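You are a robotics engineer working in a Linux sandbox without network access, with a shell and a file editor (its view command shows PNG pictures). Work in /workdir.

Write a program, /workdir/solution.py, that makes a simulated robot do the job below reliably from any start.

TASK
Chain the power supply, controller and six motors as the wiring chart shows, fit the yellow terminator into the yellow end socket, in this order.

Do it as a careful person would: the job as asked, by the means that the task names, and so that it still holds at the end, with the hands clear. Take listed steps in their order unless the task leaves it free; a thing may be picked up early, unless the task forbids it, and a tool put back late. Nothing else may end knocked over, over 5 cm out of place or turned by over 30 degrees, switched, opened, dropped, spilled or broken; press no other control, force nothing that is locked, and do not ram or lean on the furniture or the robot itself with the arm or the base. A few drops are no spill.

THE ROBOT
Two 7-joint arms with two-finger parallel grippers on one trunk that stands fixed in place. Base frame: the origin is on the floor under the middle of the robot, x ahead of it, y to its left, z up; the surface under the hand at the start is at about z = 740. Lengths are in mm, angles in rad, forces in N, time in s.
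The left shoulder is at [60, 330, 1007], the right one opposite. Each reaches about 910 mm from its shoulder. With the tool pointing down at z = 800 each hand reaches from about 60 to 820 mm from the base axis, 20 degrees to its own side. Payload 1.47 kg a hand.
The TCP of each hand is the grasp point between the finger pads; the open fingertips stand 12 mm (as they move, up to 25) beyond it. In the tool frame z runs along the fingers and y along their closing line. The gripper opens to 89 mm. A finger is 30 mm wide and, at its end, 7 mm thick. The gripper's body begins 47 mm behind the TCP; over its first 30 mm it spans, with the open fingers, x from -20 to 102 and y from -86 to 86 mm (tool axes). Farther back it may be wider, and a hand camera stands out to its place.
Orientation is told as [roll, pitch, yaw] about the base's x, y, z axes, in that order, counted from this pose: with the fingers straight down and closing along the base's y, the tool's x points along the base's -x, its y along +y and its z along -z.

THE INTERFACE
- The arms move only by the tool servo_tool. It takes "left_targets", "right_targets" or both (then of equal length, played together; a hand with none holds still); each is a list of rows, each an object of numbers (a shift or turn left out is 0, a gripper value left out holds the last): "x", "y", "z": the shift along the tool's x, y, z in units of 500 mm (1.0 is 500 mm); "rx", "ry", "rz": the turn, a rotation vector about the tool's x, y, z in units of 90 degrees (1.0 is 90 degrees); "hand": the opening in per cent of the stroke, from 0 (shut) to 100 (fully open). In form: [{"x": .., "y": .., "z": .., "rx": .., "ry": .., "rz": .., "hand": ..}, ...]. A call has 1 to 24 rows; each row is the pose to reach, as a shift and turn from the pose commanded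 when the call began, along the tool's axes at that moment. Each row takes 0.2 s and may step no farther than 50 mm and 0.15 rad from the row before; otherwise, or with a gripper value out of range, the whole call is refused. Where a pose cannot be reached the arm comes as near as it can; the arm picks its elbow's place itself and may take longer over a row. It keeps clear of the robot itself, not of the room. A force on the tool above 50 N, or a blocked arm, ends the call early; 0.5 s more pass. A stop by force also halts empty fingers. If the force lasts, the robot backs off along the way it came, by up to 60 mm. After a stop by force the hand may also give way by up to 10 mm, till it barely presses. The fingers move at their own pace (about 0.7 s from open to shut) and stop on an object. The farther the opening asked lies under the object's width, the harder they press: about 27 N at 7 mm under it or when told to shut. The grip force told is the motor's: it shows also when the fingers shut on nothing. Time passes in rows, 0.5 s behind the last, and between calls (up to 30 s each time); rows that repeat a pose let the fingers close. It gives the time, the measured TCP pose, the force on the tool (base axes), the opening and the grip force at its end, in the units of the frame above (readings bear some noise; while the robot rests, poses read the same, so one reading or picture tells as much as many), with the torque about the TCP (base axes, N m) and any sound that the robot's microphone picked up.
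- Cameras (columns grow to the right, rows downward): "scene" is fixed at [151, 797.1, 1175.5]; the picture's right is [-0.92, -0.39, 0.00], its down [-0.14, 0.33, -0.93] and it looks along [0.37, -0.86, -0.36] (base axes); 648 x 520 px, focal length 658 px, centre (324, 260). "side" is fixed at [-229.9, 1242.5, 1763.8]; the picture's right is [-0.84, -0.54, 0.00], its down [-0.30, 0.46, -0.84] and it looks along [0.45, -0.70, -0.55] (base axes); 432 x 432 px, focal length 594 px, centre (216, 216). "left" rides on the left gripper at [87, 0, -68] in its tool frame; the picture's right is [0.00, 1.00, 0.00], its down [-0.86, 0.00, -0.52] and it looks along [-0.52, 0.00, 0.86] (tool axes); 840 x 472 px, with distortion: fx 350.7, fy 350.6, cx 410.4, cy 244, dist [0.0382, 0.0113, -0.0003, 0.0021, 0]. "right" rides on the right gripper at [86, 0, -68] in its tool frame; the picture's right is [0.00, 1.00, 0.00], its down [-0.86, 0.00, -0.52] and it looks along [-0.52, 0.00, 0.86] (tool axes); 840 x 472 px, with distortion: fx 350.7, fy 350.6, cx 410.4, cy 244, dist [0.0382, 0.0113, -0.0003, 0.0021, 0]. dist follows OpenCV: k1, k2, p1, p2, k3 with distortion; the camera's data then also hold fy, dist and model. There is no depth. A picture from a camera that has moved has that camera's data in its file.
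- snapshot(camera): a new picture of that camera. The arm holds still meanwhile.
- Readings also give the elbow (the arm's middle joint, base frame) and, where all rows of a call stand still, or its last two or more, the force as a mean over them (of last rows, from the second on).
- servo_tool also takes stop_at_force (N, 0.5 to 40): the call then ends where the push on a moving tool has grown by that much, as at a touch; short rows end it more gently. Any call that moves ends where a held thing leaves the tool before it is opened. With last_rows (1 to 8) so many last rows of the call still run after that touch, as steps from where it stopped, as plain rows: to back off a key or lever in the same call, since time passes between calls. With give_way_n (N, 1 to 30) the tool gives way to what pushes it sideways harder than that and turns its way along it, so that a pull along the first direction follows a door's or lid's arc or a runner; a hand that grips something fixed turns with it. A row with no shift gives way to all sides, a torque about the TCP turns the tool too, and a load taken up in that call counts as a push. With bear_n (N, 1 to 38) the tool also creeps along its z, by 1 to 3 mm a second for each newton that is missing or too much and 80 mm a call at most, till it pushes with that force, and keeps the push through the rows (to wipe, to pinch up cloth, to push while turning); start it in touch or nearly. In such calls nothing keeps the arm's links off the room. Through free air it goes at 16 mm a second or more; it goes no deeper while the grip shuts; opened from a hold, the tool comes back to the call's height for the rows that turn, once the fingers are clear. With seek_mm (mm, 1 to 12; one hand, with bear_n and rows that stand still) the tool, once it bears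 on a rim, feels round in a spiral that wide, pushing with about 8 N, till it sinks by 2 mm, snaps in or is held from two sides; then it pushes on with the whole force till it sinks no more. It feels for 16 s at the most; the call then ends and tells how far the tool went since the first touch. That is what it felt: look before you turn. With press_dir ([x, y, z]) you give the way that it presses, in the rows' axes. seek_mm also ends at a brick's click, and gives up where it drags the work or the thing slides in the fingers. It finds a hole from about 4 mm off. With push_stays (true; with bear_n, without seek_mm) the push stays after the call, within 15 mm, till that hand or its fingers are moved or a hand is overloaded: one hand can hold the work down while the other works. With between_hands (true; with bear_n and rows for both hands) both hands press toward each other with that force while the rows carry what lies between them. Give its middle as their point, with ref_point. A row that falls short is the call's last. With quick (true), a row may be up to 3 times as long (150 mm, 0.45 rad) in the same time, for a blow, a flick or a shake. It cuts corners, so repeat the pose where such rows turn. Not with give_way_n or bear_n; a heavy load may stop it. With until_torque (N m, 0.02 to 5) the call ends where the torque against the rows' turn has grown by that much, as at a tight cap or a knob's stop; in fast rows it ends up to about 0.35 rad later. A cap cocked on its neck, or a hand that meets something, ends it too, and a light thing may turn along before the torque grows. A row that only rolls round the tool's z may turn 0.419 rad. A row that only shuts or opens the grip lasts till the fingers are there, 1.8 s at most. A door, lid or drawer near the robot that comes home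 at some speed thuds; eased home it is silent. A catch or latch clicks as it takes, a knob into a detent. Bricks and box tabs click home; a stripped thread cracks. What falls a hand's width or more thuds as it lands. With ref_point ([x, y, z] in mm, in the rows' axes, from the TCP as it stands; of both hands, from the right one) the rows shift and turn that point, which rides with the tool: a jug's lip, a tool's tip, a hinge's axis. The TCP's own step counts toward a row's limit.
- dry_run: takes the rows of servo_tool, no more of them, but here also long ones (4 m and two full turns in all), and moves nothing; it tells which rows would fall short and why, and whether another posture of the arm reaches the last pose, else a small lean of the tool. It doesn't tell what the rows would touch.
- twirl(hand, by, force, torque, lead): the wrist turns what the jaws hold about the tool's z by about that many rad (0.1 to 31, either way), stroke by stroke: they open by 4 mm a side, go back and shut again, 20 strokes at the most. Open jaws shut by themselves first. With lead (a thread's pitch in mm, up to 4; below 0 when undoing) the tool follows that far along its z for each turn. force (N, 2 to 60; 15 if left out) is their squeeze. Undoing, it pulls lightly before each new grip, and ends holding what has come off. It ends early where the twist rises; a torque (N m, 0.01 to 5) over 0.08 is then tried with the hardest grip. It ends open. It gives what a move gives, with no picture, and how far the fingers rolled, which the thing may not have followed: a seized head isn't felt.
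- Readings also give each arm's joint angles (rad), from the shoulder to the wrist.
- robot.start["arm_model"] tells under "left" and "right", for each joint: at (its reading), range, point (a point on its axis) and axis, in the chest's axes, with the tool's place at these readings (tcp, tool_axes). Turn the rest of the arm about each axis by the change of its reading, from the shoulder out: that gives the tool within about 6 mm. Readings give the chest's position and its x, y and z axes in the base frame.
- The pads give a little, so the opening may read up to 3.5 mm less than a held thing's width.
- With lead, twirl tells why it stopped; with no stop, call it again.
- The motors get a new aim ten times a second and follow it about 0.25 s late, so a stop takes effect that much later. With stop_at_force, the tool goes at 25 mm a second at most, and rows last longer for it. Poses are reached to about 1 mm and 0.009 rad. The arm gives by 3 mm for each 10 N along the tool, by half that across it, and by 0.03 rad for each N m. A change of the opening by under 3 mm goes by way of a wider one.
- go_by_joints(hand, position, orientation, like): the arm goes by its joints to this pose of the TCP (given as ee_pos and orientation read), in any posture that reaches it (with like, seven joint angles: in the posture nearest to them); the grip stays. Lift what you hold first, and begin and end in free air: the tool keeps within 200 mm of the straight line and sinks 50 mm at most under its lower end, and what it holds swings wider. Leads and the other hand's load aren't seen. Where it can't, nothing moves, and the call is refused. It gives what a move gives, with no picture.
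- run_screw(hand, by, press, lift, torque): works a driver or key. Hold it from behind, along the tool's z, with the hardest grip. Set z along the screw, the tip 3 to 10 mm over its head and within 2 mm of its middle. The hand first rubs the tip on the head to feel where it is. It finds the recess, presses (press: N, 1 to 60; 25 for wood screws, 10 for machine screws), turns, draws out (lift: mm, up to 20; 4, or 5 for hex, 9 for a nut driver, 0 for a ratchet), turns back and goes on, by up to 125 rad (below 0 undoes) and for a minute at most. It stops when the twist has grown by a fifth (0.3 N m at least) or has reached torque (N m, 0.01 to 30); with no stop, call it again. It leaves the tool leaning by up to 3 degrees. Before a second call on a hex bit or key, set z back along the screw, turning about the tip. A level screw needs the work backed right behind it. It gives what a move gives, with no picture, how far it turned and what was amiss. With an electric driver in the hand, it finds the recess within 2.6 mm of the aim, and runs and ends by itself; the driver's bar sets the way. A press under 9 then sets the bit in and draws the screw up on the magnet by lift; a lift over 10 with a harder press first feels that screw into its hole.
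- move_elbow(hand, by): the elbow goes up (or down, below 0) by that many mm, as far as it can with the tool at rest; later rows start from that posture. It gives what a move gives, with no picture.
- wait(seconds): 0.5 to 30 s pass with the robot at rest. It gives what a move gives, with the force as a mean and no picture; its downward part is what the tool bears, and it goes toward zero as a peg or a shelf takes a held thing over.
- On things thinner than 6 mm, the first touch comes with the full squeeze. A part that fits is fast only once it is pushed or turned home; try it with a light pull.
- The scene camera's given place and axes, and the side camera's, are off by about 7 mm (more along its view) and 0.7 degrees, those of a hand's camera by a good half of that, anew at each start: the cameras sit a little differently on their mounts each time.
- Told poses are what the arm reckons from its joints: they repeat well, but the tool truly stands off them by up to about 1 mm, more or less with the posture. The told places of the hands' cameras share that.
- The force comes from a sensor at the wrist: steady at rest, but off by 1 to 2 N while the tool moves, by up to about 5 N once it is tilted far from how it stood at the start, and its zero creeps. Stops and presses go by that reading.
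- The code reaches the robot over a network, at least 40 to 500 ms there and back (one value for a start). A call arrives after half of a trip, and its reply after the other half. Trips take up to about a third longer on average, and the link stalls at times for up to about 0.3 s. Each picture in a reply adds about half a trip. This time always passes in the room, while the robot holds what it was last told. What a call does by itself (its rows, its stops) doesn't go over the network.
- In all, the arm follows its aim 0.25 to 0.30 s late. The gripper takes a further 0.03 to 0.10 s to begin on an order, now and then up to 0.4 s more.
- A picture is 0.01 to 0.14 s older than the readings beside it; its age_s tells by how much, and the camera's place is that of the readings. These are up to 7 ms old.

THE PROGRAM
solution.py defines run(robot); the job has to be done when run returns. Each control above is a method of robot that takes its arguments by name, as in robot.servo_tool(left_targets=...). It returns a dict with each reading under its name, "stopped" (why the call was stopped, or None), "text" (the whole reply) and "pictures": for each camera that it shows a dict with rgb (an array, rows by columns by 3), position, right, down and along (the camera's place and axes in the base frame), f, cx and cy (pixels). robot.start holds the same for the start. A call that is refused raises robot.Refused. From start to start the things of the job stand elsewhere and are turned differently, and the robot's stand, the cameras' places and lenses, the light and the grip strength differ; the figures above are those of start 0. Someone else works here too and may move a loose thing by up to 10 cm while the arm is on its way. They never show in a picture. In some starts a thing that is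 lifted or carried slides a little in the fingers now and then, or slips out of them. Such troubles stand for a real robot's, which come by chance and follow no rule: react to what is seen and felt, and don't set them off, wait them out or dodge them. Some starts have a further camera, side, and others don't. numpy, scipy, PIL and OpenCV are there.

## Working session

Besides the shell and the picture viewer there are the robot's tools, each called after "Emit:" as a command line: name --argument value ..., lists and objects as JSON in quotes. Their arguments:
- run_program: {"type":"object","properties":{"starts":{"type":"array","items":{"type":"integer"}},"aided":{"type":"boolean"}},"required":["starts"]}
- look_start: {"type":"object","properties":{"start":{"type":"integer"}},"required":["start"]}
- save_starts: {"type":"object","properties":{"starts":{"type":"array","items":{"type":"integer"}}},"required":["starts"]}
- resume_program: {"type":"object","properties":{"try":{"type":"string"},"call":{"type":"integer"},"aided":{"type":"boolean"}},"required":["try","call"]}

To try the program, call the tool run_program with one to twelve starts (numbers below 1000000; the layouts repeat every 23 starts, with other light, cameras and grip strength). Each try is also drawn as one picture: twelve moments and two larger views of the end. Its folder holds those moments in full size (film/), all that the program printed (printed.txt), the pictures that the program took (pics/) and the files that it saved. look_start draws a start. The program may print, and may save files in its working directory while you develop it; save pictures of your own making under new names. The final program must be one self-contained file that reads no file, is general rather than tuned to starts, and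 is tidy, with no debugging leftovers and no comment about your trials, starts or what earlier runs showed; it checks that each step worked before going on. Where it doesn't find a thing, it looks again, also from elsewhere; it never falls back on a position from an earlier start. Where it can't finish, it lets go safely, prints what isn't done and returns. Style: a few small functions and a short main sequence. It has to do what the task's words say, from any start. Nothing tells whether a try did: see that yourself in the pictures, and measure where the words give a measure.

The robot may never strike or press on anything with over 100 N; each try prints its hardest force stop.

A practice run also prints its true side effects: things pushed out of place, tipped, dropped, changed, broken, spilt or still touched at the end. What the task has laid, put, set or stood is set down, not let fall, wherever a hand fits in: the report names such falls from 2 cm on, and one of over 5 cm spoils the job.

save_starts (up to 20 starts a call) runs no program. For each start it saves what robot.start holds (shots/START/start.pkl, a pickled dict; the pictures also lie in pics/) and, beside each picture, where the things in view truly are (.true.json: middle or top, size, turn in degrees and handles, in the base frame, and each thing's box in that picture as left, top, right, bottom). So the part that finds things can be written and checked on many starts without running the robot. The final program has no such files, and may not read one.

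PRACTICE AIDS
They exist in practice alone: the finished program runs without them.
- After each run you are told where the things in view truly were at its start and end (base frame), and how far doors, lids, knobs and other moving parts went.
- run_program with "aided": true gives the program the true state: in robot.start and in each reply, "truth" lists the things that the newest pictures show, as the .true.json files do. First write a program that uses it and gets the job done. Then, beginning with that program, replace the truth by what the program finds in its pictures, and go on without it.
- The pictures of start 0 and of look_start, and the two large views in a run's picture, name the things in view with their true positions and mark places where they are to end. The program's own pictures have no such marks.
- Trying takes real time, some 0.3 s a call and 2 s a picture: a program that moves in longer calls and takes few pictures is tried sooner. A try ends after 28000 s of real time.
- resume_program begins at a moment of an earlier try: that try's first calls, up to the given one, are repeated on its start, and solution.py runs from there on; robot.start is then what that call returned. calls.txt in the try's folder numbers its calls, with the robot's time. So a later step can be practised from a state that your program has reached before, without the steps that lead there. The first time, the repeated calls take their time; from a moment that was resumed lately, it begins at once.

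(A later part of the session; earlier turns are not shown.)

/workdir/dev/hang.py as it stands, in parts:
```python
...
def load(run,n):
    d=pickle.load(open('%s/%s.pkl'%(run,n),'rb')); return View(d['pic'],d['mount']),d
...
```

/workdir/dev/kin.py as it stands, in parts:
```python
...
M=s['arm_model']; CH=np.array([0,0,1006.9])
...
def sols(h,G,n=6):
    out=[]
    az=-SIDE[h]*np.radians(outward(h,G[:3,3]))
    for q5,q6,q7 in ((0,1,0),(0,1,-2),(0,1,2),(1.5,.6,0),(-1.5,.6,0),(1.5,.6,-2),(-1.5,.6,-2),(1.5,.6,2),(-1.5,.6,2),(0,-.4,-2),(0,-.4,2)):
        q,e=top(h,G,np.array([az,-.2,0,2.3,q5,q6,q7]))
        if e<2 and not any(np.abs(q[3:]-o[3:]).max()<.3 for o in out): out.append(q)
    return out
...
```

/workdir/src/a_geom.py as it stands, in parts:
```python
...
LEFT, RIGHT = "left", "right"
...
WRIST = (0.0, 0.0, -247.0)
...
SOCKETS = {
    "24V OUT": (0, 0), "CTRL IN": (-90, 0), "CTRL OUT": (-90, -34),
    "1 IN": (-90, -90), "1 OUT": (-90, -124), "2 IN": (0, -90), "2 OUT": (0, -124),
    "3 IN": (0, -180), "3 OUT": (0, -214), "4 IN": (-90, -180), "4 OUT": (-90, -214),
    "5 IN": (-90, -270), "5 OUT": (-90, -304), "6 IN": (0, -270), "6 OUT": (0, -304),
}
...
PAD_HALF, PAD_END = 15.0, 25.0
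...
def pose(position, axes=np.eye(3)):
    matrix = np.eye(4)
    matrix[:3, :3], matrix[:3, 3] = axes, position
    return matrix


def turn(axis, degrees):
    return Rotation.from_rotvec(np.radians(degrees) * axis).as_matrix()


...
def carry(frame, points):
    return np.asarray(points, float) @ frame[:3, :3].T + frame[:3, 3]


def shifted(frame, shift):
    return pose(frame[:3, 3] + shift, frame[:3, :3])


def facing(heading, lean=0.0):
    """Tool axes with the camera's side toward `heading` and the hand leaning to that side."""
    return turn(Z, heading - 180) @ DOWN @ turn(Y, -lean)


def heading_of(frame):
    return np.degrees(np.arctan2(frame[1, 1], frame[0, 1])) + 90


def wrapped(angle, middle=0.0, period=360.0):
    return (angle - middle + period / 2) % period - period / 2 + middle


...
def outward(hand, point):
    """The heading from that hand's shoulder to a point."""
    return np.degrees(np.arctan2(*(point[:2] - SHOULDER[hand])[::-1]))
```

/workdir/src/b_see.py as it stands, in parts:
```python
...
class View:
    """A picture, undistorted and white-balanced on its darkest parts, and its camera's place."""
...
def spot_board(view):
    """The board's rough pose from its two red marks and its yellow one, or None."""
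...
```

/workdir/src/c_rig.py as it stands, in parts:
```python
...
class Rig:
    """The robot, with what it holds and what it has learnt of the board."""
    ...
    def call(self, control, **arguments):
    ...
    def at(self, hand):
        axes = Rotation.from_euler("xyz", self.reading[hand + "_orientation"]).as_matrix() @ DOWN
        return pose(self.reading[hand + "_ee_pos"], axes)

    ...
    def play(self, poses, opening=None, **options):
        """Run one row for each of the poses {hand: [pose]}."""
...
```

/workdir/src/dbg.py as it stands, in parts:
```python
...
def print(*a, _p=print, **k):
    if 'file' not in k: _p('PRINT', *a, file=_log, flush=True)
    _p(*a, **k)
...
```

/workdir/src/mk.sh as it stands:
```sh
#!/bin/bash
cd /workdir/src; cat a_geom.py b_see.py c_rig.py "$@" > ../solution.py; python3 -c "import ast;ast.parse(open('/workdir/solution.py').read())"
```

```bash
cd /workdir; grep -n -B14 -A25 "FAULT" runs/019_start6/log.txt | cut -c1-190 | head -70; ls runs/019_start6 runs/019_start6/film
```

```text
34-   awk 0.0 [-126.3 -431.3  -39. ]
35-   awk 0.0 [ -58.6 -484.4  -39. ]
36-   awk 0.3 [ -13.6 -391.   -39. ]
37-   awk 1.0 [  93.2 -448.7  -39.1]
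38-  #29 t73 servo r (459,-249,971) w88.8 F1 q 0.4 -0.2 -0.1 2.2 -0.0 1.1 0.3  
39-  #30 t75 servo r (440,-248,836) w50.2 F0 q 0.3 -0.0 -0.1 2.5 -0.0 0.7 0.3  
40-   pic 008r
41-close moved [-1.  -1.4  0.1] blue at [ 458.4 -249.9  746.1] yaw 87 tilt 90 match 96
42-  #32 t77 servo r (459,-250,788) w28.1 F0 q 0.3 0.1 -0.1 2.5 0.0 0.5 0.2  
43-  #33 t79 servo r (458,-250,770) w28.1 F0 q 0.3 0.2 -0.1 2.5 0.0 0.5 0.2  
44-  #34 t80 servo r (458,-250,770) w15.8 F0 q 0.3 0.2 -0.1 2.5 0.0 0.5 0.2  
45->> hang_lead right #34
46-  #35 t85 servo r (417,-251,1045) w15.8 F0 q 0.3 -0.4 -0.1 2.2 -0.0 1.3 0.3  
47-  #36 t90 servo r (407,-250,1045) w15.8 F1 q 0.6 -0.4 -0.3 2.2 -0.1 1.3 -1.2  
48:FAULT ['hang_lead', 1, 2, 'left'] right
49-  #38 t93 servo r (407,-250,1045) w4.3 F0 q 0.6 -0.4 -0.3 2.2 -0.1 1.3 -1.2  
50-SETBACK the plug slipped out of the right hand
51-PRINT Setback in connect: the plug slipped out of the right hand
52->> withdraw #38
53-  #39 t94 servo r (407,-250,1045) w22.4 F0 q 0.6 -0.4 -0.3 2.2 -0.1 1.3 -1.2  
54-  #40 t97 go_by r (400,-400,1080) w22.4 F0 q -0.1 -0.4 -0.1 2.1 -0.0 1.4 -0.1  
55-  #41 t98 servo l (400,400,1080) w88.8 F1 q 0.2 -0.5 -0.3 2.1 -0.2 1.5 -0.0  
56->> connect 2 IN #41
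57->> pick_up blue #41
58-  #42 t102 servo l (405,25,1076) w88.8 F1 q 0.4 -0.2 0.3 2.0 -0.1 1.1 0.8 r (400,-400,1080) w88.8 F0 q -0.1 -0.4 -0.1 2.1 -0.0 1.4 -0.2  
59-   pic 009l
60-  #44 t106 servo l (400,401,1080) w88.8 F1 q 0.2 -0.5 -0.3 2.1 -0.2 1.5 -0.0 r (496,-291,1075) w88.8 F1 q 0.0 -0.3 0.1 2.2 0.0 1.1 0.1  
61-   pic 010r
62-   awk 0.0 [ -61.5 -483.7  -39. ]
63-   awk 0.3 [ -13.5 -391.2  -39. ]
64-  #46 t109 servo r (524,-302,971) w88.8 F0 q 0.1 -0.0 -0.0 2.0 -0.0 1.1 -0.5  
65-  #47 t111 servo r (506,-312,835) w50.2 F0 q 0.1 0.1 -0.0 2.3 -0.0 0.7 -0.5  
66-   pic 011r
67-close moved [-1.1 -1.5  0.2] blue at [ 522.9 -302.8  746.1] yaw -58 tilt 90 match 95
68-  #49 t113 servo r (523,-302,789) w28.1 F0 q 0.1 0.3 -0.0 2.3 0.0 0.6 -0.5  
69-  #50 t115 servo r (523,-303,771) w28.1 F1 q 0.1 0.3 -0.0 2.3 -0.0 0.6 -0.5  
70-  #51 t116 servo r (523,-303,771) w15.8 F1 q 0.1 0.3 -0.0 2.3 0.0 0.6 -0.5  
71->> hang_lead right #51
72-  #52 t121 servo r (483,-304,1044) w15.8 F0 q 0.1 -0.2 -0.0 2.0 -0.0 1.3 -0.5  
73-  #53 t125 servo r (406,-302,1045) w15.8 F1 q 0.2 -0.4 -0.1 2.2 -0.0 1.3 -1.4  
--
109-   pic 017r
110-  #82 t188 servo r (452,-41,957) w60.1 F2 q 0.1 0.2 0.3 2.0 0.6 1.2 1.1  
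111-   pic 018r
112-hang off [ 1.   1.5 -0.4] blue at [407.6  26.5 879.6] yaw 1 tilt 3 match 92
113-SKEW [ 1 -2 -2] h-180
114-PLAN e0.1 m19
115-  #84 t194 servo r (410,-18,903) w38.0 F1 q 0.1 -0.0 0.4 2.4 0.9 0.7 1.5  
116-  #85 t195 servo r (408,15,903) w38.0 F2 q 0.2 0.0 0.5 2.3 0.9 0.6 1.5  
117-  #86 t197 servo r (408,15,903) w15.8 F2 q 0.2 0.0 0.5 2.3 0.9 0.6 1.5  
118-   pic 019r
119-held right off [ 0.7  0.5 -1. ] rot [ 0.1 -0.8  0.2] blue at [406.8  25.4 881. ] yaw 1 tilt 2 match 93
120->> bring_to_sockets 2 IN #87
121-  #88 t199 servo l (394,34,918) w11.9 F1 q 0.6 -0.2 0.2 2.6 -0.9 0.5 -1.6 r (483,-21,916) w15.8 F1 q 0.1 0.1 0.4 2.2 0.8 0.7 1.5  
122-  #89 t202 servo l (366,-48,996) w11.9 F1 q 0.8 -0.0 0.2 2.0 -0.1 1.1 -2.2 r (507,-17,1007) w15.8 F1 q 0.1 0.1 0.3 2.0 0.7 0.9 1.6  
123:FAULT ['bring_to_sockets', 1, 2, 'right'] right
124-  #91 t205 servo r (507,-16,1007) w20.8 F1 q 0.1 0.1 0.3 2.0 0.7 0.9 1.6  
125-  #92 t207 servo l (447,-1,945) w11.9 F0 q 0.7 0.1 0.1 2.0 -0.1 1.0 -2.4 r (587,32,957) w20.8 F2 q 0.2 0.4 0.3 1.7 0.5 0.9 1.7  
126-  #93 t209 servo l (445,34,839) w11.9 F1 q 0.6 0.2 0.1 2.2 -0.1 0.7 -2.4 r (587,67,851) w20.8 F2 q 0.2 0.6 0.4 1.7 0.5 0.6 1.7  
127->> plug_in right blue 2 IN #93
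128-   pic 020r
129-held right off [ 1.3 -0.3 -0.1] rot [ 1.  -1.8 -0.1] blue at [586.8  76.7 828.7] yaw 0 tilt 1 match 85
130-  #95 t211 servo r (587,82,831) w20.8 F1 q 0.3 0.7 0.4 1.6 0.5 0.6 1.7  
131-  #96 t227 servo r (588,82,814) w15.8 F1 q 0.3 0.7 0.4 1.6 0.5 0.6 1.7 stopped in row 4 (right hand): it sank and bears again, or is held fro ['heard: snap']
132-SEEK right [ 0.8 -0.1 -3.6] 16s heard: snap
133-  #97 t228 servo r (588,81,814) w26.1 F1 q 0.3 0.7 0.4 1.6 0.5 0.6 1.7  
134-  #98 t230 servo r (588,52,860) w26.1 F2 q 0.2 0.6 0.4 1.7 0.5 0.7 1.6  
135-  #99 t232 servo r (588,-9,910) w26.1 F1 q 0.1 0.4 0.3 1.8 0.6 0.8 1.6  
136-  #100 t235 servo r (589,-79,1001) w26.1 F1 q 0.3 0.4 0.1 1.4 -0.1 1.3 2.0  
137-  #101 t238 go_by r (400,-400,1080) w26.1 F1 q -0.1 -0.5 -0.1 2.1 -0.0 1.4 -0.2  
runs/019_start6:
000l.pkl
001l.pkl
002l.pkl
003l.pkl
004r.pkl
005r.pkl
006r.pkl
007r.pkl
008r.pkl
009l.pkl
010r.pkl
011r.pkl
012r.pkl
013l.pkl
014l.pkl
015l.pkl
016l.pkl
017r.pkl
018r.pkl
019r.pkl
020r.pkl
021l.pkl
calls.txt
film
film.png
hang014l.pkl
hang018r.pkl
log.txt
pics
printed.txt
scene2.jpg
solution.py
states.bin

runs/019_start6/film:
00_0s.png
01_21s.png
02_40s.png
03_60s.png
04_75s.png
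05_98s.png
06_111s.png
07_139s.png
08_164s.png
09_199s.png
10_241s.png
11_263s.png
```

```bash
cd /workdir; grep -n -i "force\|F[3-9][0-9]" runs/019_start12/log.txt | cut -c1-220 | head -20; grep -n -i "stop\|force" runs/019_start12/calls.txt | head
```

```text
202:  #150 t354 servo l (337,182,811) w12.2 F2 q -0.2 -0.4 0.6 3.0 -1.6 0.0 -1.1 stopped in row 4 (left hand): the force on the tool passed its limit a ['heard: snap']
```

```bash
cd /workdir; sed -n 190,212p runs/019_start12/log.txt | cut -c1-240; grep -n "^15[01]\|^149" runs/019_start12/calls.txt | cut -c1-400; cat runs/019_start12/printed.txt | tail -8
```

```text
  #141 t333 servo r (437,182,819) w16.0 F1 q 0.8 0.6 0.2 1.6 0.0 0.7 2.4 stopped in row 4 (right hand): it sank and bears again, or is held fro ['heard: snap']
SEEK right [ 0.5  4.1 -3.3] 9s heard: snap
  #142 t334 servo r (438,182,818) w25.8 F1 q 0.8 0.6 0.2 1.6 0.0 0.7 2.4  
  #143 t336 servo r (438,173,873) w25.8 F0 q 0.8 0.5 0.2 1.6 0.0 0.8 2.4  
  #144 t338 servo r (439,112,922) w25.8 F1 q 0.7 0.3 0.2 1.8 0.1 0.9 2.3  
  #145 t340 servo r (439,43,1000) w25.8 F0 q 0.7 0.2 0.1 1.7 -0.0 1.2 2.4  
  #146 t344 go_by r (400,-400,1080) w25.8 F0 q -0.1 -0.4 -0.1 2.1 -0.0 1.4 -0.2  
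  #147 t346 servo l (316,181,854) w12.2 F1 q 0.6 -0.7 -0.0 3.1 -0.6 0.4 -2.0  
>> plug_in left red CTRL IN #147
   pic 030l
held left off [-0.2  5.2 -0.7] rot [-9.9 -0.1 -0. ] red at [326.8 181.2 830.7] yaw 0 tilt 0 match 92
  #149 t348 servo l (335,182,833) w12.2 F1 q 0.4 -0.5 0.0 3.0 -0.8 0.3 -1.9  
  #150 t354 servo l (337,182,811) w12.2 F2 q -0.2 -0.4 0.6 3.0 -1.6 0.0 -1.1 stopped in row 4 (left hand): the force on the tool passed its limit a ['heard: snap']
SEEK left [ 2.4  0.7 -8.6] 6s heard: snap
  #151 t356 servo l (337,182,813) w18.6 F1 q -0.2 -0.4 0.6 3.0 -1.5 0.0 -1.2  
  #152 t358 servo l (308,183,860) w18.6 F1 q 0.6 -0.8 0.0 3.2 -0.8 0.4 -1.9  
  #153 t360 servo l (309,183,910) w18.6 F1 q 0.8 -1.0 -0.1 3.1 -0.6 0.7 -2.0  
  #154 t362 servo l (308,312,1000) w18.6 F0 q 0.8 -1.0 -0.5 2.6 -0.4 1.5 -2.6  
  #155 t363 move_ l (308,312,1000) w18.6 F0 q 0.4 -0.8 -0.2 2.6 -0.2 1.4 -2.9  
  #156 t367 go_by l (400,400,1080) w18.6 F0 q -0.1 -0.4 -0.1 2.1 -0.0 1.4 -0.2  
>> let_go #157
>> withdraw #157
  #158 t369 servo r (400,-400,1080) w25.8 F0 q -0.1 -0.4 -0.1 2.1 -0.0 1.4 -0.1  
149:149 347.9 s servo_tool
150:150 354.0 s servo_tool
151:151 355.8 s servo_tool
Setback in connect: the plug slipped out of the left hand
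Setback in connect: the plug slipped out of the right hand
```

View /workdir/runs/019_start6/film/05_98s.png

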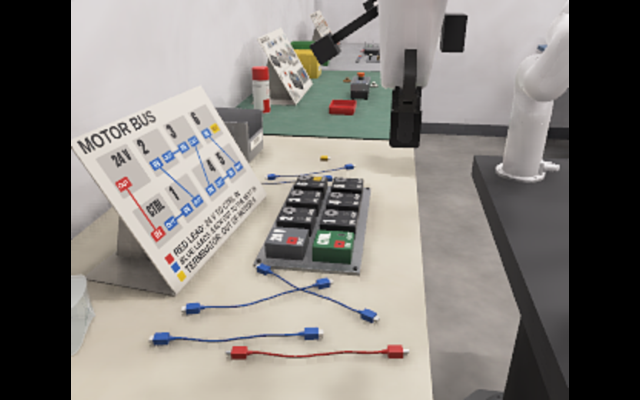

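```bash
cd /workdir; cat dev/kin.py; python3 - <<'E'
import pickle,glob
s=pickle.load(open('shots/0/start.pkl','rb'))
for h in ('left','right'):
    m=s['arm_model'][h]
    js=m['joints'] if isinstance(m,dict) and 'joints' in m else m
    for j in js: print(h, j['range'] if isinstance(j,dict) else j)
E
grep -h -A4 "plug_in left red" runs/01[5-8]_start{12,15}/log.txt | cut -c1-200 | grep -v pic
```

```text
import pickle,numpy as np,sys
sys.path.insert(0,'/workdir/src')
from a_geom import *
from scipy.optimize import least_squares
np.set_printoptions(precision=1,suppress=True,linewidth=170)
s=pickle.load(open('/workdir/shots/0/start.pkl','rb'))
M=s['arm_model']; CH=np.array([0,0,1006.9])
def fk(h,q):
    m=M[h]; T=np.eye(4); pts=[]
    for p,a,q0,qq in zip(m['point'],m['axis'],m['at'],q):
        p=np.array(p); pts.append(carry(T,p)+CH)
        R=Rotation.from_rotvec(np.array(a)/np.linalg.norm(a)*(qq-q0)).as_matrix()
        T=T@pose(p-R@p,R)
    E=T@pose(m['tcp'],np.array(m['tool_axes']).T); E[:3,3]+=CH
    return E,np.array(pts)
def err(h,q,G):
    E,_=fk(h,q); D=np.linalg.inv(G)@E
    return np.r_[D[:3,3],200*Rotation.from_matrix(D[:3,:3]).as_rotvec()]
def top(h,G,q0,w=0.3):
    lo,hi=np.array(M[h]['range']).T
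    r=least_squares(lambda q:np.r_[err(h,q,G),w*0.05*(fk(h,q)[1][3][2]-1320)],np.clip(q0,lo+.01,hi-.01),bounds=(lo,hi),max_nfev=60)
    return r.x,np.linalg.norm(r.fun[:6])
def sols(h,G,n=6):
    out=[]
    az=-SIDE[h]*np.radians(outward(h,G[:3,3]))
    for q5,q6,q7 in ((0,1,0),(0,1,-2),(0,1,2),(1.5,.6,0),(-1.5,.6,0),(1.5,.6,-2),(-1.5,.6,-2),(1.5,.6,2),(-1.5,.6,2),(0,-.4,-2),(0,-.4,2)):
        q,e=top(h,G,np.array([az,-.2,0,2.3,q5,q6,q7]))
        if e<2 and not any(np.abs(q[3:]-o[3:]).max()<.3 for o in out): out.append(q)
    return out
if __name__=='__main__':
    for x in (250,335,385,485):
      for y in (230,100,0,-120,-270):
        G=pose((x,y,810),facing(180,35))
        print(x,y,*[str(q) for q in sols(LEFT,G)])
left at
left range
left point
left axis
left slides
left tcp
left tool_axes
right at
right range
right point
right axis
right slides
right tcp
right tool_axes
>> plug_in left red CTRL IN #76
held left off [ 0.   0.7 -1.1] rot [ 0.8 -0.1 -0. ] red at [325.6 181.6 831.4] yaw 0 tilt 1 match 90
  #78 t172 servo l (333,181,829) w12.2 F1 q 0.1 -0.5 0.4 3.0 -1.5 0.1 -1.2  
  #79 t173 move_ l (334,182,829) w12.2 F1 q 0.1 -0.5 0.4 3.0 -1.5 0.1 -1.2  ['1']
--
>> plug_in left red CTRL IN #77
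held left off [ 0.1  0.  -0.1] rot [ 1.  -0.8 -0. ] red at [325.6 181.4 831.3] yaw 0 tilt 0 match 90
  #79 t174 servo l (334,181,831) w12.5 F1 q -0.0 -0.5 0.5 3.0 -1.4 0.1 -1.2  
  #80 t175 move_ l (334,181,830) w12.5 F1 q 0.1 -0.5 0.3 3.0 -1.5 0.1 -1.2  
--
>> plug_in left red CTRL IN #133
held left off [ 0.   0.5 -1.5] rot [-0.1 -0.6 -0. ] red at [325.4 181.6 831.5] yaw 0 tilt 0 match 90
  #135 t301 servo l (334,180,830) w12.2 F1 q 0.3 -0.4 0.2 3.0 -1.5 0.2 -1.2  
  #136 t305 servo l (333,182,816) w12.2 F2 q 0.3 -0.4 0.2 3.0 -1.7 0.2 -1.0 stopped in row 4 (left hand): it sank and bears again, or is held from ['heard: snap']
--
>> plug_in left red CTRL IN #80
held left off [-1.2  2.4  0.2] rot [ 1.1  0.2 -0.5] red at [328.   31.3 831.3] yaw 0 tilt 0 match 92
  #82 t181 servo l (331,32,830) w11.9 F0 q 1.2 -0.1 -0.2 2.7 -1.3 0.5 -1.0  
  #83 t185 servo l (332,32,816) w11.9 F0 q 1.1 -0.0 -0.2 2.6 -1.4 0.5 -0.9 stopped in row 4 (left hand): it sank and bears again, or is held from ['heard: snap']
```

```bash
cd /workdir; python3 - <<'E'
import json,glob,numpy as np
for s in range(23):
    fs=glob.glob(f'shots/{s}/pics/*.true.json')
    if not fs: print(s,'none'); continue
    things={}
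    for f in fs:
        d=json.load(open(f))
        L=d if isinstance(d,list) else d.get('things',d)
        for t in L: things[t['name']]=t
    if s==0: print(list(things)); print(things[list(things)[0]])
E
grep -h "^board" runs/0{15,16,17,18,19}*/log.txt | sort | uniq | cut -c1-50 | head -30; cat dev/plan.py | head -40
```

```text
['red lead', 'red plug', 'blue lead', 'blue plug']
{'name': 'red lead', 'centre': [529.0, 323.0, 743.0], 'corners': [[623.0, 332.0, 746.0], [436.0, 315.0, 746.0], [436.0, 315.0, 746.0], [623.0, 332.0, 746.0]], 'top_z': 746.0, 'box': [624, 109, 678, 275]}
board [436.4 181.4 785. ] 0.03 [-0.8  1.  -5.6] [ 
board [436.4 181.7 785. ] 0.01 [-1.2  1.2 -5.6] [ 
board [436.5 181.4 785. ] -0.00 [-0.7  1.1 -5.6] [
board [436.5 181.4 785. ] -0.00 [-0.9  1.3 -5.8] [
board [436.7 181.5 785. ] -0.09 [-0.9  0.8 -5.8] [
board [437.1  31.6 785. ] 0.09 [-2.2  2.7 -6.5] [-
board [437.2  31.5 785. ] 0.05 [-1.9  2.3 -6.5] [-
board [437.2  31.6 785. ] 0.05 [-2.   2.2 -6.3] [-
board [437.2  31.6 785. ] 0.11 [-2.5  2.5 -6.6] [-
board [437.2  31.7 785. ] 0.06 [-2.1  2.6 -6.4] [-
board [486.  132.8 785. ] 0.41 [-6.6 -3.5 -0.3] [-
board [486.  132.8 785. ] 0.44 [-6.6 -3.6 -0.2] [-
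board [486.2 132.9 785. ] 0.35 [-6.4 -3.7 -0.3] [-
board [486.6 233.1 785. ] 0.04 [ 1.9 -0.   3.6] [ 
board [486.7 233.  785. ] 0.01 [ 2.1 -0.1  3.7] [ 
board [486.8 232.9 785. ] -0.00 [ 2.1 -0.2  3.9] [
board [486.9 233.  785. ] -0.03 [ 2.2 -0.3  4. ] [
board [487. 233. 785.] -0.09 [ 2.2 -0.2  3.9] [ 4.
board [487.4  82.4 785. ] -0.20 [ 3.9  5.5 -3.8] [
board [487.4  82.4 785. ] -0.23 [ 4.   5.4 -3.8] [
board [487.4  82.4 785. ] -0.24 [ 4.   5.4 -3.9] [
board [587.1 182.3 785. ] -0.18 [ 2.9  1.5 -6.2] [
board [635.8 131.8 785. ] 0.15 [-0.1  6.7 -5.6] [ 
board [635.9 131.6 785. ] 0.07 [-0.   6.6 -5.7] [ 
board [636.1 131.5 785. ] 0.07 [-0.   6.6 -5.8] [ 
board [636.1 131.6 785. ] 0.04 [ 0.1  6.6 -5.7] [ 
board [636.1 131.7 785. ] 0.07 [-0.2  6.8 -5.7] [ 
board [686.5  81.9 785. ] -0.17 [  2.7  -0.9 -10.5
board [686.6  81.8 785. ] -0.20 [  2.5  -0.6 -10.7
board [686.6  81.8 785. ] -0.20 [  2.8  -0.9 -10.5
import sys,time
exec(''.join(open('/workdir/src/%s.py'%n).read() for n in ('a_geom','b_see','c_rig','d_job')))
np.set_printoptions(precision=0,suppress=True,linewidth=170)
class M(Rig):
    def __init__(s,B): s.board=pose((*B,785)); s.holds={}; s.p={}; s.plugged=set()
    def at(s,h): return s.p[h]
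CROSS=pose((-10,0,24),turn(Y,-90))
def show(B,hand,cross,eul):
    r=M(B); holder=OTHER[hand]; r.holds[holder]=pose((10,0,24),turn(Y,90)) if cross>0 else CROSS if cross else good_hold(holder); r.p[holder]=hanging_pose(r,holder)
    A=turn(Z,HEADING[hand]); U=facing(HEADING[hand],LEAN)@good_hold(hand)[:3,:3]
    plug=centred(carry(r.board,site(r)+10*Z),A@Rotation.from_euler('ZXY',eul,degrees=True).as_matrix()@A.T@U,'blue'); out=[]
    for rel in (0.6,1.2,2):
        p=min(plans_to_take(r,hand,'blue',plug,rel),key=lambda p:p.effort,default=None)
        if p is None: out.append('NONE'); break
        if np.allclose(p.holder_pose,r.p[holder]):
            e=Rotation.from_matrix(A.T@p.grasp[:3,:3]@facing(HEADING[hand],LEAN).T@A).as_euler('ZXY',degrees=True)
            out.append('take %s m%.0f'%(e,leeway(r,hand,p.grasp,[p.holder_pose]))); break
        out.append('h%.0f%s'%(wrapped(heading_of(p.holder_pose),-40*SIDE[holder]),'+' if p.place[2]>900 else '')); r.p[holder]=p.holder_pose; plug=p.plug
    return '%s %s'%(eul,' '.join(out))
if __name__=='__main__':
  t=time.time()
  for B in ((437,32),(687,82)):
    for hand,cross,E in ((RIGHT,0,[(0,0,0),(-12,3,5),(45,-8,50),(-70,22,-58),(-25,15,-56),(0,45,0)]),(RIGHT,1,[(0,0,0),(73,10,0),(-60,0,0)]),(RIGHT,-1,[(0,0,0),(85,0,0)]),(LEFT,0,[(0,8,0),(10,39,4),(40,55,10),(0,0,50)]),(LEFT,1,[(0,0,0),(85,0,0),(-60,0,0)]),(LEFT,-1,[(0,0,0),(85,0,0)])):
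        print(B,hand[0],cross,*[show(B,hand,cross,e) for e in E],sep=' | ')
  print(time.time()-t)
```

```bash
cd /workdir/dev; python3 - <<'E'
from kin import *
print(np.round(M['left']['range'],2))
print(np.round(M['left']['point']),M['left']['tcp'])
for B in ((437,182),(437,232),(437,32),(487,233)):
  for sock in ('CTRL IN','CTRL OUT','1 OUT','5 OUT'):
    for lean in (45,35,24,13):
        x,y=np.array(B)+SOCKETS[sock]
        tilt=turn(Y,lean); hold=pose((PAD_HALF,0,PAD_END)+tilt@(-10,0,3.5),tilt)
        G=pose((x,y,785),facing(180,0))@np.linalg.inv(hold)
        w=carry(G,WRIST); bend=wrapped(np.degrees(np.arctan2(G[1,2],G[0,2]))-outward(LEFT,w))
        print(B,sock,lean,'span %.0f bend %.0f'%(np.linalg.norm(w-(60,330,1007)),bend),*[str(q) for q in sols(LEFT,G)][:2])
E
python3 - <<'E'
import json,glob,numpy as np
for s in range(23):
    out=None
    for f in glob.glob(f'/workdir/shots/{s}/pics/*.true.json'):
        d=json.load(open(f)); L=d if isinstance(d,list) else d.get('things',d)
        for t in L:
            if '24' in t['name'] or 'supply' in t['name']: out=(t['name'],t['centre'])
    print(s,out,end='; ')
E
```

```text
[[-3.   3. ]
 [-2.   2.1]
 [-3.   3. ]
 [-0.1  3.2]
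 [-3.   3. ]
 [-1.7  3.1]
 [-3.   3. ]]
[[ 60. 330.   0.]
 [ 60. 330.   0.]
 [ 54. 333. 293.]
 [ 98. 305. 294.]
 [393. 117. 263.]
 [393. 117. 263.]
 [457.  76. 166.]] [456.6, 75.8, 15.7]
(437, 182) CTRL IN 45 span 177 bend 57 [ 0.6 -0.4  0.   3.  -2.   0.5 -0.7] [ 0.1  0.5  1.1  3.   1.2 -1.2  3.1]
(437, 182) CTRL IN 35 span 200 bend 48 [ 0.4 -0.4  0.   3.  -1.7  0.3 -1. ] [-0.5 -0.5  1.5  2.7  2.6 -0.1  1.6]
(437, 182) CTRL IN 24 span 236 bend 39 [ 0.5 -0.3 -0.1  3.  -1.   0.2 -1.8] [-0.3 -0.6  1.3  3.   1.1  0.3  3.1]
(437, 182) CTRL IN 13 span 278 bend 33 [ 0.5 -0.3 -0.   2.9 -0.3  0.3 -2.3] [-0.5 -0.6  1.2  2.9  0.9  0.5  3.1]
(437, 182) CTRL OUT 45 span 206 bend 62 [ 0.8 -0.3  0.   3.  -1.8  0.5 -0.7] [ 0.4  0.4  0.9  2.9  1.3 -1.1  3.1]
(437, 182) CTRL OUT 35 span 226 bend 54 [ 0.6 -0.3  0.   2.9 -1.6  0.3 -1. ] [ 0.9  0.1  0.3  2.8  1.6 -0.6  2.7]
(437, 182) CTRL OUT 24 span 259 bend 45 [ 0.6 -0.3 -0.   2.9 -1.   0.3 -1.6] [-0.4 -0.8  1.5  2.9  1.3  0.4  3.1]
(437, 182) CTRL OUT 13 span 298 bend 38 [ 0.6 -0.2 -0.   2.9 -0.4  0.4 -2.2] [-0.5 -0.7  1.4  2.8  1.1  0.6  3.1]
(437, 182) 1 OUT 45 span 289 bend 71 [ 1.  -0.1 -0.   2.7 -1.6  0.6 -0.7] [ 1.4  0.4  0.   2.6  1.6 -0.8  2.9]
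(437, 182) 1 OUT 35 span 303 bend 64 [ 0.8 -0.1  0.   2.7 -1.4  0.5 -1. ] [ 1.2  0.3  0.1  2.5  1.9 -0.6  2.5]
(437, 182) 1 OUT 24 span 328 bend 56 [ 0.7 -0.1  0.1  2.7 -0.9  0.4 -1.5] [ 1.   0.3  0.1  2.3  2.3 -0.6  1.9]
(437, 182) 1 OUT 13 span 360 bend 50 [ 0.7 -0.   0.1  2.6 -0.4  0.4 -2. ] [ 0.9  0.3  0.1  2.1  2.8 -0.6  1.2]
(437, 182) 5 OUT 45 span 462 bend 78 [ 1.3  0.4 -0.   2.2 -1.2  0.8 -0.9] [ 1.4  0.8  0.1  1.7  2.  -0.9  2.3]
(437, 182) 5 OUT 35 span 471 bend 74 [ 1.2  0.3 -0.   2.2 -1.   0.7 -1.1] [ 1.3  0.7  0.1  1.6  2.2 -0.9  2. ]
(437, 182) 5 OUT 24 span 488 bend 68 [ 1.2  0.3 -0.1  2.1 -0.7  0.6 -1.5] [ 1.2  0.7  0.1  1.5  2.5 -0.9  1.6]
(437, 182) 5 OUT 13 span 510 bend 63 [ 1.1  0.4 -0.   2.1 -0.3  0.6 -1.8] [ 1.1  0.8  0.1  1.3  2.8 -1.   1.3]
(437, 232) CTRL IN 45 span 138 bend 46 [ 0.3 -0.5  0.1  3.1 -2.3  0.3 -0.6] [-0.4 -0.7  1.4  2.9  3.1  0.1  1.2]
(437, 232) CTRL IN 35 span 166 bend 36 [ 0.1 -0.4  0.1  3.  -2.   0.1 -0.9] [ 0.9 -0.1  0.1  3.1  1.2 -0.5  2.9]
(437, 232) CTRL IN 24 span 208 bend 29 [ 0.3 -0.4 -0.1  3.1 -1.   0.2 -2. ] [-0.1 -0.5  0.9  3.1  0.9  0.1  3.1]
(437, 232) CTRL IN 13 span 255 bend 23 [ 0.4 -0.4 -0.   3.  -0.3  0.3 -2.6] [-0.3 -0.5  0.9  3.   0.7  0.4  3.1]
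(437, 232) CTRL OUT 45 span 164 bend 54 [ 0.5 -0.4  0.1  3.1 -2.   0.4 -0.6] [-0.4 -0.7  1.5  2.8  3.1 -0.   1.3]
(437, 232) CTRL OUT 35 span 188 bend 45 [ 0.3 -0.4  0.   3.  -1.8  0.2 -1. ] [-0.5 -0.5  1.4  2.8  2.8 -0.1  1.4]
(437, 232) CTRL OUT 24 span 226 bend 36 [ 0.4 -0.4 -0.1  3.  -1.   0.2 -1.8] [-0.2 -0.6  1.2  3.   1.1  0.2  3.1]
(437, 232) CTRL OUT 13 span 270 bend 30 [ 0.5 -0.3 -0.   2.9 -0.3  0.3 -2.4] [-0.4 -0.6  1.1  2.9  0.9  0.5  3.1]
(437, 232) 1 OUT 45 span 242 bend 67 [ 0.9 -0.2  0.   2.9 -1.7  0.6 -0.7] [ 1.4  0.3 -0.   2.8  1.5 -0.8  3. ]
(437, 232) 1 OUT 35 span 259 bend 59 [ 0.8 -0.2 -0.   2.8 -1.5  0.4 -1. ] [ 1.2  0.2  0.   2.7  1.7 -0.6  2.6]
(437, 232) 1 OUT 24 span 288 bend 51 [ 0.7 -0.2 -0.   2.8 -1.   0.3 -1.5] [ 0.8  0.1  0.2  2.5  2.2 -0.5  1.9]
(437, 232) 1 OUT 13 span 324 bend 44 [ 0.7 -0.1  0.   2.8 -0.4  0.4 -2.1] [-0.6 -0.9  1.5  2.7  1.2  0.8  3.1]
(437, 232) 5 OUT 45 span 413 bend 77 [ 1.2  0.3 -0.   2.3 -1.3  0.7 -0.8] [ 1.4  0.6  0.   2.   1.9 -0.9  2.4]
(437, 232) 5 OUT 35 span 424 bend 72 [ 1.2  0.2 -0.1  2.3 -1.1  0.6 -1.1] [ 1.3  0.6  0.1  1.9  2.2 -0.8  2.1]
(437, 232) 5 OUT 24 span 442 bend 66 [ 1.1  0.2 -0.1  2.3 -0.7  0.5 -1.5] [ 1.2  0.6  0.1  1.7  2.5 -0.8  1.7]
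(437, 232) 5 OUT 13 span 466 bend 60 [ 1.   0.2  0.   2.2 -0.4  0.6 -1.8] [ 1.   0.6  0.   1.6  2.8 -0.8  1.3]
(437, 32) CTRL IN 45 span 313 bend 72 [ 1.2  0.  -0.1  2.6 -1.5  0.7 -0.7] [ 1.4  0.4  0.   2.5  1.7 -0.8  2.8]
(437, 32) CTRL IN 35 span 327 bend 66 [ 0.6 -0.   0.3  2.6 -1.3  0.5 -1. ] [ 1.3  0.3  0.1  2.4  1.9 -0.7  2.4]
(437, 32) CTRL IN 24 span 350 bend 59 [ 0.4 -0.   0.5  2.6 -0.9  0.4 -1.5] [ 1.   0.3  0.1  2.2  2.3 -0.6  1.8]
(437, 32) CTRL IN 13 span 380 bend 52 [ 1.3  0.  -0.4  2.6 -0.4  0.4 -2. ] [ 0.9  0.4  0.1  2.   2.8 -0.7  1.2]
(437, 32) CTRL OUT 45 span 346 bend 74 [ 1.1  0.1 -0.   2.5 -1.5  0.7 -0.7] [ 1.4  0.5  0.   2.3  1.8 -0.8  2.7]
(437, 32) CTRL OUT 35 span 358 bend 68 [ 1.1  0.1 -0.1  2.5 -1.2  0.5 -1. ] [ 1.3  0.4  0.1  2.2  2.  -0.7  2.3]
(437, 32) CTRL OUT 24 span 379 bend 62 [ 1.1  0.1 -0.2  2.5 -0.8  0.4 -1.5] [ 1.1  0.4  0.1  2.1  2.4 -0.7  1.8]
(437, 32) CTRL OUT 13 span 407 bend 55 [ 1.   0.1 -0.1  2.5 -0.4  0.5 -1.9] [ 1.   0.5  0.1  1.9  2.8 -0.7  1.3]
(437, 32) 1 OUT 45 span 433 bend 77 [ 1.3  0.3 -0.   2.3 -1.3  0.8 -0.8] [ 1.4  0.7  0.   1.9  2.  -0.9  2.4]
(437, 32) 1 OUT 35 span 443 bend 72 [ 1.2  0.3 -0.1  2.3 -1.1  0.6 -1.1] [ 1.3  0.6  0.1  1.8  2.2 -0.8  2.1]
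(437, 32) 1 OUT 24 span 460 bend 67 [ 1.1  0.3 -0.1  2.2 -0.7  0.5 -1.5] [ 1.2  0.7  0.1  1.6  2.5 -0.8  1.7]
(437, 32) 1 OUT 13 span 483 bend 61 [ 1.1  0.3 -0.   2.2 -0.3  0.6 -1.8] [ 1.   0.7  0.1  1.5  2.8 -0.9  1.3]
(437, 32) 5 OUT 45 span 610 bend 81 [ 1.4  0.8 -0.   1.5 -1.   0.9 -1.1]
(437, 32) 5 OUT 35 span 617 bend 78 [ 1.3  0.7 -0.   1.5 -0.8  0.9 -1.3]
(437, 32) 5 OUT 24 span 629 bend 73 [ 1.3  0.7 -0.   1.5 -0.5  0.8 -1.6]
(437, 32) 5 OUT 13 span 647 bend 69 [ 1.2  0.8 -0.   1.4 -0.2  0.9 -1.8]
(487, 233) CTRL IN 45 span 175 bend 34 [ 0.3 -0.3  0.   2.9 -2.4  0.3 -0.4] [-0.1  0.3  0.9  3.1  0.8 -1.   3.1]
(487, 233) CTRL IN 35 span 208 bend 28 [ 0.2 -0.2  0.   2.8 -2.2  0.1 -0.8] [ 0.5 -0.1  0.3  3.   0.9 -0.5  2.9]
(487, 233) CTRL IN 24 span 252 bend 23 [ 0.2 -0.2 -0.   2.9 -1.   0.1 -2. ] [-0.3 -0.3  0.9  3.   0.7  0.   3.1]
(487, 233) CTRL IN 13 span 301 bend 19 [ 0.4 -0.2 -0.1  2.8 -0.3  0.3 -2.6] [-0.6 -0.3  1.   2.8  0.6  0.3  3.1]
(487, 233) CTRL OUT 45 span 196 bend 42 [ 0.4 -0.2  0.   2.9 -2.2  0.4 -0.5] [ 0.1  0.3  0.8  3.   1.  -1.   3.1]
(487, 233) CTRL OUT 35 span 226 bend 36 [ 0.3 -0.2  0.   2.8 -1.9  0.2 -0.9] [ 1.1  0.  -0.2  2.9  1.2 -0.5  2.8]
(487, 233) CTRL OUT 24 span 267 bend 30 [ 0.3 -0.2 -0.   2.9 -1.   0.1 -1.9] [-0.5 -0.4  1.2  2.9  0.9  0.1  3.1]
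(487, 233) CTRL OUT 13 span 314 bend 25 [ 0.4 -0.2  0.   2.8 -0.3  0.3 -2.5] [-0.7 -0.4  1.3  2.8  0.7  0.4  3.1]
(487, 233) 1 OUT 45 span 265 bend 57 [ 0.8 -0.1 -0.   2.7 -1.9  0.5 -0.7] [ 1.3  0.3 -0.1  2.7  1.3 -0.7  3. ]
(487, 233) 1 OUT 35 span 287 bend 50 [ 0.6 -0.1 -0.   2.7 -1.6  0.3 -1. ] [ 1.1  0.2  0.   2.6  1.6 -0.5  2.5]
(487, 233) 1 OUT 24 span 321 bend 44 [ 0.4 -0.1  0.1  2.7 -1.   0.3 -1.6] [ 0.8  0.2  0.2  2.3  2.3 -0.5  1.7]
(487, 233) 1 OUT 13 span 361 bend 38 [ 0.4 -0.   0.2  2.6 -0.3  0.4 -2.2] [ 2.3  0.7 -1.5  2.6  1.1  0.7  3.1]
(487, 233) 5 OUT 45 span 427 bend 70 [ 1.1  0.3 -0.   2.3 -1.4  0.7 -0.9] [ 1.3  0.7  0.   1.9  1.9 -0.8  2.4]
(487, 233) 5 OUT 35 span 441 bend 65 [ 1.1  0.3 -0.1  2.3 -1.1  0.6 -1.2] [ 1.2  0.6  0.1  1.8  2.1 -0.8  2. ]
(487, 233) 5 OUT 24 span 464 bend 60 [ 1.   0.3 -0.1  2.2 -0.7  0.5 -1.6] [ 1.1  0.7  0.1  1.6  2.5 -0.8  1.6]
(487, 233) 5 OUT 13 span 492 bend 55 [ 1.   0.3 -0.   2.1 -0.3  0.6 -2. ] [ 1.   0.7  0.   1.4  2.9 -0.9  1.2]
0 None; 1 None; 2 None; 3 None; 4 None; 5 None; 6 None; 7 None; 8 None; 9 None; 10 None; 11 None; 12 None; 13 None; 14 None; 15 None; 16 None; 17 None; 18 None; 19 None; 20 None; 21 None; 22 None; 
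```

```bash
cd /workdir; python3 - <<'E'
import json,glob,numpy as np,pickle
exec(''.join(open('/workdir/src/%s.py'%n).read() for n in ('a_geom','b_see')))
np.set_printoptions(precision=0,suppress=True,linewidth=170)
names=set()
for s in range(23):
    st=pickle.load(open(f'shots/{s}/start.pkl','rb'))
    out=[]
    for h in ('left','right'):
        b=spot_board(View(st['pictures'][h],np.eye(4)))
        if b is not None: out.append((b[:2,3].round(),round(heading_of(b)-180)))
    things={}
    for f in glob.glob(f'shots/{s}/pics/*.true.json'):
        d=json.load(open(f)); L=d if isinstance(d,list) else d.get('things',d)
        for t in L: names.add(t['name']); things[(t['name'],tuple(t['centre']))]=t
    leads=sorted((round(t['centre'][0]),round(t['centre'][1]),t['name'][0]) for t in things.values() if 'lead' in t['name'] or 'yellow' in t['name'])
    print(s,out[:1],leads)
print(names)
E
```

```text
0 [(array([481.,  88.]), 0)] [(383, 193, 'b'), (477, 160, 'b'), (520, -308, 'b'), (526, 259, 'b'), (529, 323, 'r'), (531, -311, 'b')]
1 [(array([440.,  84.]), 0)] [(340, -334, 'b'), (352, 147, 'b'), (419, -399, 'b'), (421, 237, 'b'), (479, 348, 'r'), (488, 236, 'b')]
2 [(array([480., 182.]), 0)] [(393, 340, 'b'), (395, 252, 'b'), (400, -212, 'b'), (473, -299, 'b'), (495, 383, 'b'), (571, 428, 'r')]
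3 [(array([533., 174.]), 0)] [(460, 305, 'b'), (482, 391, 'r'), (505, -177, 'b'), (554, -243, 'b'), (592, 332, 'b'), (611, 406, 'b')]
4 [(array([488., 135.]), 0)] [(394, 289, 'b'), (398, 217, 'b'), (401, -270, 'b'), (513, 203, 'b'), (522, -283, 'b'), (542, 313, 'r')]
5 [(array([628., 127.]), 0)] [(550, -312, 'b'), (579, 264, 'b'), (581, 186, 'b'), (610, 415, 'r'), (682, 347, 'b'), (685, -294, 'b')]
6 [] [(500, 427, 'r'), (532, 284, 'b'), (572, -257, 'b'), (614, 315, 'b'), (625, 412, 'b'), (680, -179, 'b')]
7 [(array([527., 132.]), 0)] [(458, -253, 'b'), (489, 280, 'b'), (535, -318, 'b'), (536, 356, 'r'), (542, 204, 'b'), (564, 331, 'b')]
8 [(array([532., 137.]), 0)] [(442, 375, 'r'), (447, -215, 'b'), (447, 272, 'b'), (537, -289, 'b'), (541, 302, 'b'), (568, 244, 'b')]
9 [(array([483.,  79.]), 0)] [(404, -269, 'b'), (441, 142, 'b'), (507, 296, 'b'), (530, -333, 'b'), (533, 217, 'b'), (563, 338, 'r')]
10 [(array([531., 229.]), 0)] [(436, -171, 'b'), (462, 407, 'r'), (482, 356, 'b'), (514, -183, 'b'), (542, 347, 'b'), (580, 451, 'b')]
11 [(array([540.,  87.]), 0)] [(444, 195, 'b'), (454, -299, 'b'), (478, 288, 'r'), (486, -304, 'b'), (497, 188, 'b'), (574, 221, 'b')]
12 [(array([436., 186.]), 0)] [(352, -281, 'b'), (374, 300, 'b'), (384, -189, 'b'), (457, 305, 'b'), (465, 355, 'b'), (495, 408, 'r')]
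13 [(array([583., 183.]), 0)] [(487, 253, 'b'), (574, 357, 'b'), (596, 429, 'r'), (626, -204, 'b'), (653, 338, 'b'), (660, -273, 'b')]
14 [(array([490., 139.]), 0)] [(386, -267, 'b'), (399, 206, 'b'), (400, 393, 'r'), (447, 316, 'b'), (545, 236, 'b'), (560, -310, 'b')]
15 [] [(337, 227, 'b'), (431, 180, 'b'), (451, -436, 'b'), (477, 302, 'r'), (506, -373, 'b'), (511, 143, 'b')]
16 [(array([483., 130.]), 0)] [(405, -232, 'b'), (410, 210, 'b'), (416, 338, 'r'), (491, 200, 'b'), (534, -323, 'b'), (541, 292, 'b')]
17 [(array([684.,  77.]), 0)] [(595, -296, 'b'), (605, 223, 'b'), (606, 258, 'b'), (656, 167, 'b'), (685, 307, 'r'), (720, -300, 'b')]
18 [(array([488., 189.]), 0)] [(387, 333, 'b'), (400, 270, 'b'), (430, 411, 'r'), (446, -169, 'b'), (471, -266, 'b'), (503, 314, 'b')]
19 [(array([484., 231.]), 0)] [(396, -155, 'b'), (400, 340, 'b'), (403, 491, 'r'), (477, 391, 'b'), (502, -174, 'b'), (535, 435, 'b')]
20 [(array([537., 182.]), 0)] [(452, 281, 'b'), (535, 466, 'r'), (544, 341, 'b'), (569, -209, 'b'), (590, -284, 'b'), (623, 391, 'b')]
21 [(array([588., 185.]), -1)] [(493, 459, 'r'), (538, 382, 'b'), (560, 332, 'b'), (586, 250, 'b'), (650, -236, 'b'), (682, -190, 'b')]
22 [(array([487., 181.]), 0)] [(410, -203, 'b'), (423, 366, 'b'), (483, 264, 'b'), (515, 329, 'r'), (525, -280, 'b'), (577, 297, 'b')]
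{'red lead', 'red plug', 'blue plug', 'blue lead'}
```

```bash
cd /workdir/src; cat > e10.py <<'E'

def run(robot):
    np.set_printoptions(precision=2, suppress=True, linewidth=170)
    rig = Rig(robot)
    def show(tag):
        r = rig.reading
        print(tag, round(r['time_s'],1), np.array(r['left_ee_pos']), np.array(r['left_orientation']), 'F', np.array(r['left_contact_force']), 'q', np.array(r['left_joint angles']), 'elb', np.array(r['left_elbow']), (r.get('stopped') or '')[:60])
    show('start')
    a = rig.at(LEFT)
    for z in (0, 0, 0, -2, -4, -4, 0, 10, 0):
        rig.play({LEFT: 4 * [shifted(a, z * Z)]}); show(z)
    for by in (60, -30, -30):
        rig.call('move_elbow', hand=LEFT, by=by); show('elbow %d' % by)
        rig.play({LEFT: 8 * [a]}); show('rest')
E
./mk.sh e10.py
```

```text
(no output)
```

Emit:
resume_program --try "019_start12" --call 149

```text
start 12: the program ran to its end; ended at 373 s after 15 calls; force stops 0; side effects: bus power a is still touched; picture: runs/020_start12/film.png
truly, at the start (base frame, mm): red lead middle [495.0, 408.0, 743.0]; red plug middle [383.0, 420.0, 746.0], turned -96.0 degrees; red plug middle [607.0, 395.0, 746.0], turned -96.0 degrees; blue lead middle [465.0, 355.0, 743.0]; blue plug middle [354.0, 370.0, 746.0], turned -98.0 degrees; blue plug middle [575.0, 339.0, 746.0], turned -98.0 degrees; blue lead middle [457.0, 305.0, 743.0]; blue plug middle [349.0, 329.0, 746.0], turned -102.0 degrees; blue plug middle [566.0, 281.0, 746.0], turned -102.0 degrees; blue lead middle [374.0, 300.0, 743.0]; blue plug middle [274.0, 349.0, 746.0], turned -116.0 degrees; blue plug middle [474.0, 251.0, 746.0], turned -116.0 degrees; blue lead middle [384.0, -189.0, 743.0]; blue plug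 middle [272.0, -188.0, 746.0], turned -91.0 degrees; blue plug middle [495.0, -192.0, 746.0], turned -91.0 degrees; blue lead middle [352.0, -281.0, 743.0]
truly, at the end (base frame, mm): red lead middle [386.0, 193.0, 824.0]; red plug middle [345.0, 180.0, 809.0], turned -180.0 degrees; red plug middle [437.0, 182.0, 793.0], turned -180.0 degrees; blue lead middle [465.0, 355.0, 743.0]; blue plug middle [354.0, 370.0, 746.0], turned -98.0 degrees; blue plug middle [575.0, 339.0, 746.0], turned -98.0 degrees; blue lead middle [457.0, 305.0, 743.0]; blue plug middle [349.0, 329.0, 746.0], turned -102.0 degrees; blue plug middle [566.0, 281.0, 746.0], turned -102.0 degrees; blue lead middle [374.0, 300.0, 743.0]; blue plug middle [274.0, 349.0, 746.0], turned -116.0 degrees; blue plug middle [474.0, 251.0, 746.0], turned -116.0 degrees; blue lead middle [384.0, -189.0, 743.0]; blue plug middle [272.0, -188.0, 746.0], turned -91.0 degrees; blue plug middle [495.0, -192.0, 746.0], turned -91.0 degrees; blue lead middle [352.0, -281.0, 743.0]
start 347.9 [335.2 181.4 833.1] [ 0.   -0.44  0.  ] F [ 0.5  0.1 -0.3] q [ 0.44 -0.46  0.04  3.03 -0.8   0.25 -1.91] elb [ -16.1  362.9 1293. ] 
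0 349.5 [335.  181.5 833.1] [ 0.   -0.44  0.  ] F [ 0.5 -0.1 -0.2] q [ 0.44 -0.46  0.04  3.03 -0.8   0.25 -1.91] elb [ -17.1  362.9 1293.1] 
0 351.1 [335.7 182.  832.8] [ 0.   -0.44  0.  ] F [ 0.3 -0.3  0. ] q [ 0.43 -0.46  0.04  3.03 -0.81  0.25 -1.91] elb [ -16.1  363.1 1293. ] 
0 352.6 [335.2 180.8 832.9] [ 0.   -0.44 -0.01] F [ 0.4  0.1 -0.1] q [ 0.44 -0.46  0.04  3.03 -0.81  0.25 -1.91] elb [ -16.1  363.1 1293. ] 
-2 354.2 [334.8 181.6 831.8] [ 0.   -0.44  0.  ] F [ 0.4 -0.2 -0.4] q [ 0.43 -0.46  0.05  3.03 -0.81  0.25 -1.9 ] elb [ -15.9  362.  1293.1] 
-4 355.8 [335.5 181.4 828.4] [-0.01 -0.43  0.01] F [ 0.5 -0.2 -0.1] q [ 0.41 -0.44  0.05  3.03 -0.83  0.22 -1.89] elb [ -11.1  358.  1294.9] 
-4 357.3 [335.3 181.3 829.4] [ 0.   -0.44  0.  ] F [ 0.4 -0.1 -0.1] q [ 0.41 -0.44  0.06  3.03 -0.83  0.23 -1.88] elb [ -11.9  357.9 1294. ] 
0 358.9 [335.3 181.4 832.6] [ 0.   -0.44  0.  ] F [ 0.6 -0.2 -0.4] q [ 0.44 -0.46  0.04  3.03 -0.8   0.25 -1.91] elb [ -16.   362.9 1293.1] 
10 360.4 [335.  181.5 843.7] [ 0.01 -0.45  0.  ] F [ 0.4 -0.1 -0.2] q [ 0.5  -0.52  0.01  3.04 -0.75  0.31 -1.95] elb [ -27.   376.9 1287.9] 
0 361.9 [335.2 181.4 832.9] [-0.01 -0.44  0.01] F [ 0.5 -0.2 -0.1] q [ 0.43 -0.46  0.04  3.04 -0.81  0.24 -1.9 ] elb [ -17.   363.  1293.1] 
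elbow 60 363.0 [335.2 181.4 833. ] [-0.01 -0.44  0.01] F [ 0.6  0.1 -0.2] q [ 0.43 -0.46  0.04  3.04 -0.81  0.24 -1.9 ] elb [ -17.   363.  1293.1] 
rest 365.4 [335.2 181.4 833. ] [ 0.   -0.44  0.  ] F [ 0.4 -0.1  0. ] q [ 0.44 -0.46  0.04  3.03 -0.8   0.26 -1.91] elb [ -16.  364. 1293.] 
elbow -30 367.2 [335.  181.3 832.9] [ 0.   -0.44  0.  ] F [ 0.5  0.2 -0.4] q [ 1.25 -0.61 -0.82  2.96 -1.34  0.64 -1.56] elb [  53.  474. 1267.] 
rest 369.5 [335.  181.3 832.9] [ 0.   -0.44  0.  ] F [ 0.5 -0.1 -0.2] q [ 1.25 -0.61 -0.82  2.96 -1.34  0.63 -1.56] elb [  52.1  474.1 1267.9] 
elbow -30 370.8 [335.2 182.4 833. ] [ 0.   -0.43  0.  ] F [ 0.4 -0.3 -0.2] q [ 1.43 -0.76 -0.99  2.95 -1.43  0.81 -1.52] elb [  79.   515.  1239.9] 
rest 373.1 [335.  180.2 833.3] [-0.01 -0.44  0.01] F [ 0.4 -0.2 -0.2] q [ 1.43 -0.75 -0.99  2.95 -1.44  0.8  -1.51] elb [  79.   514.1 1240. ]
```

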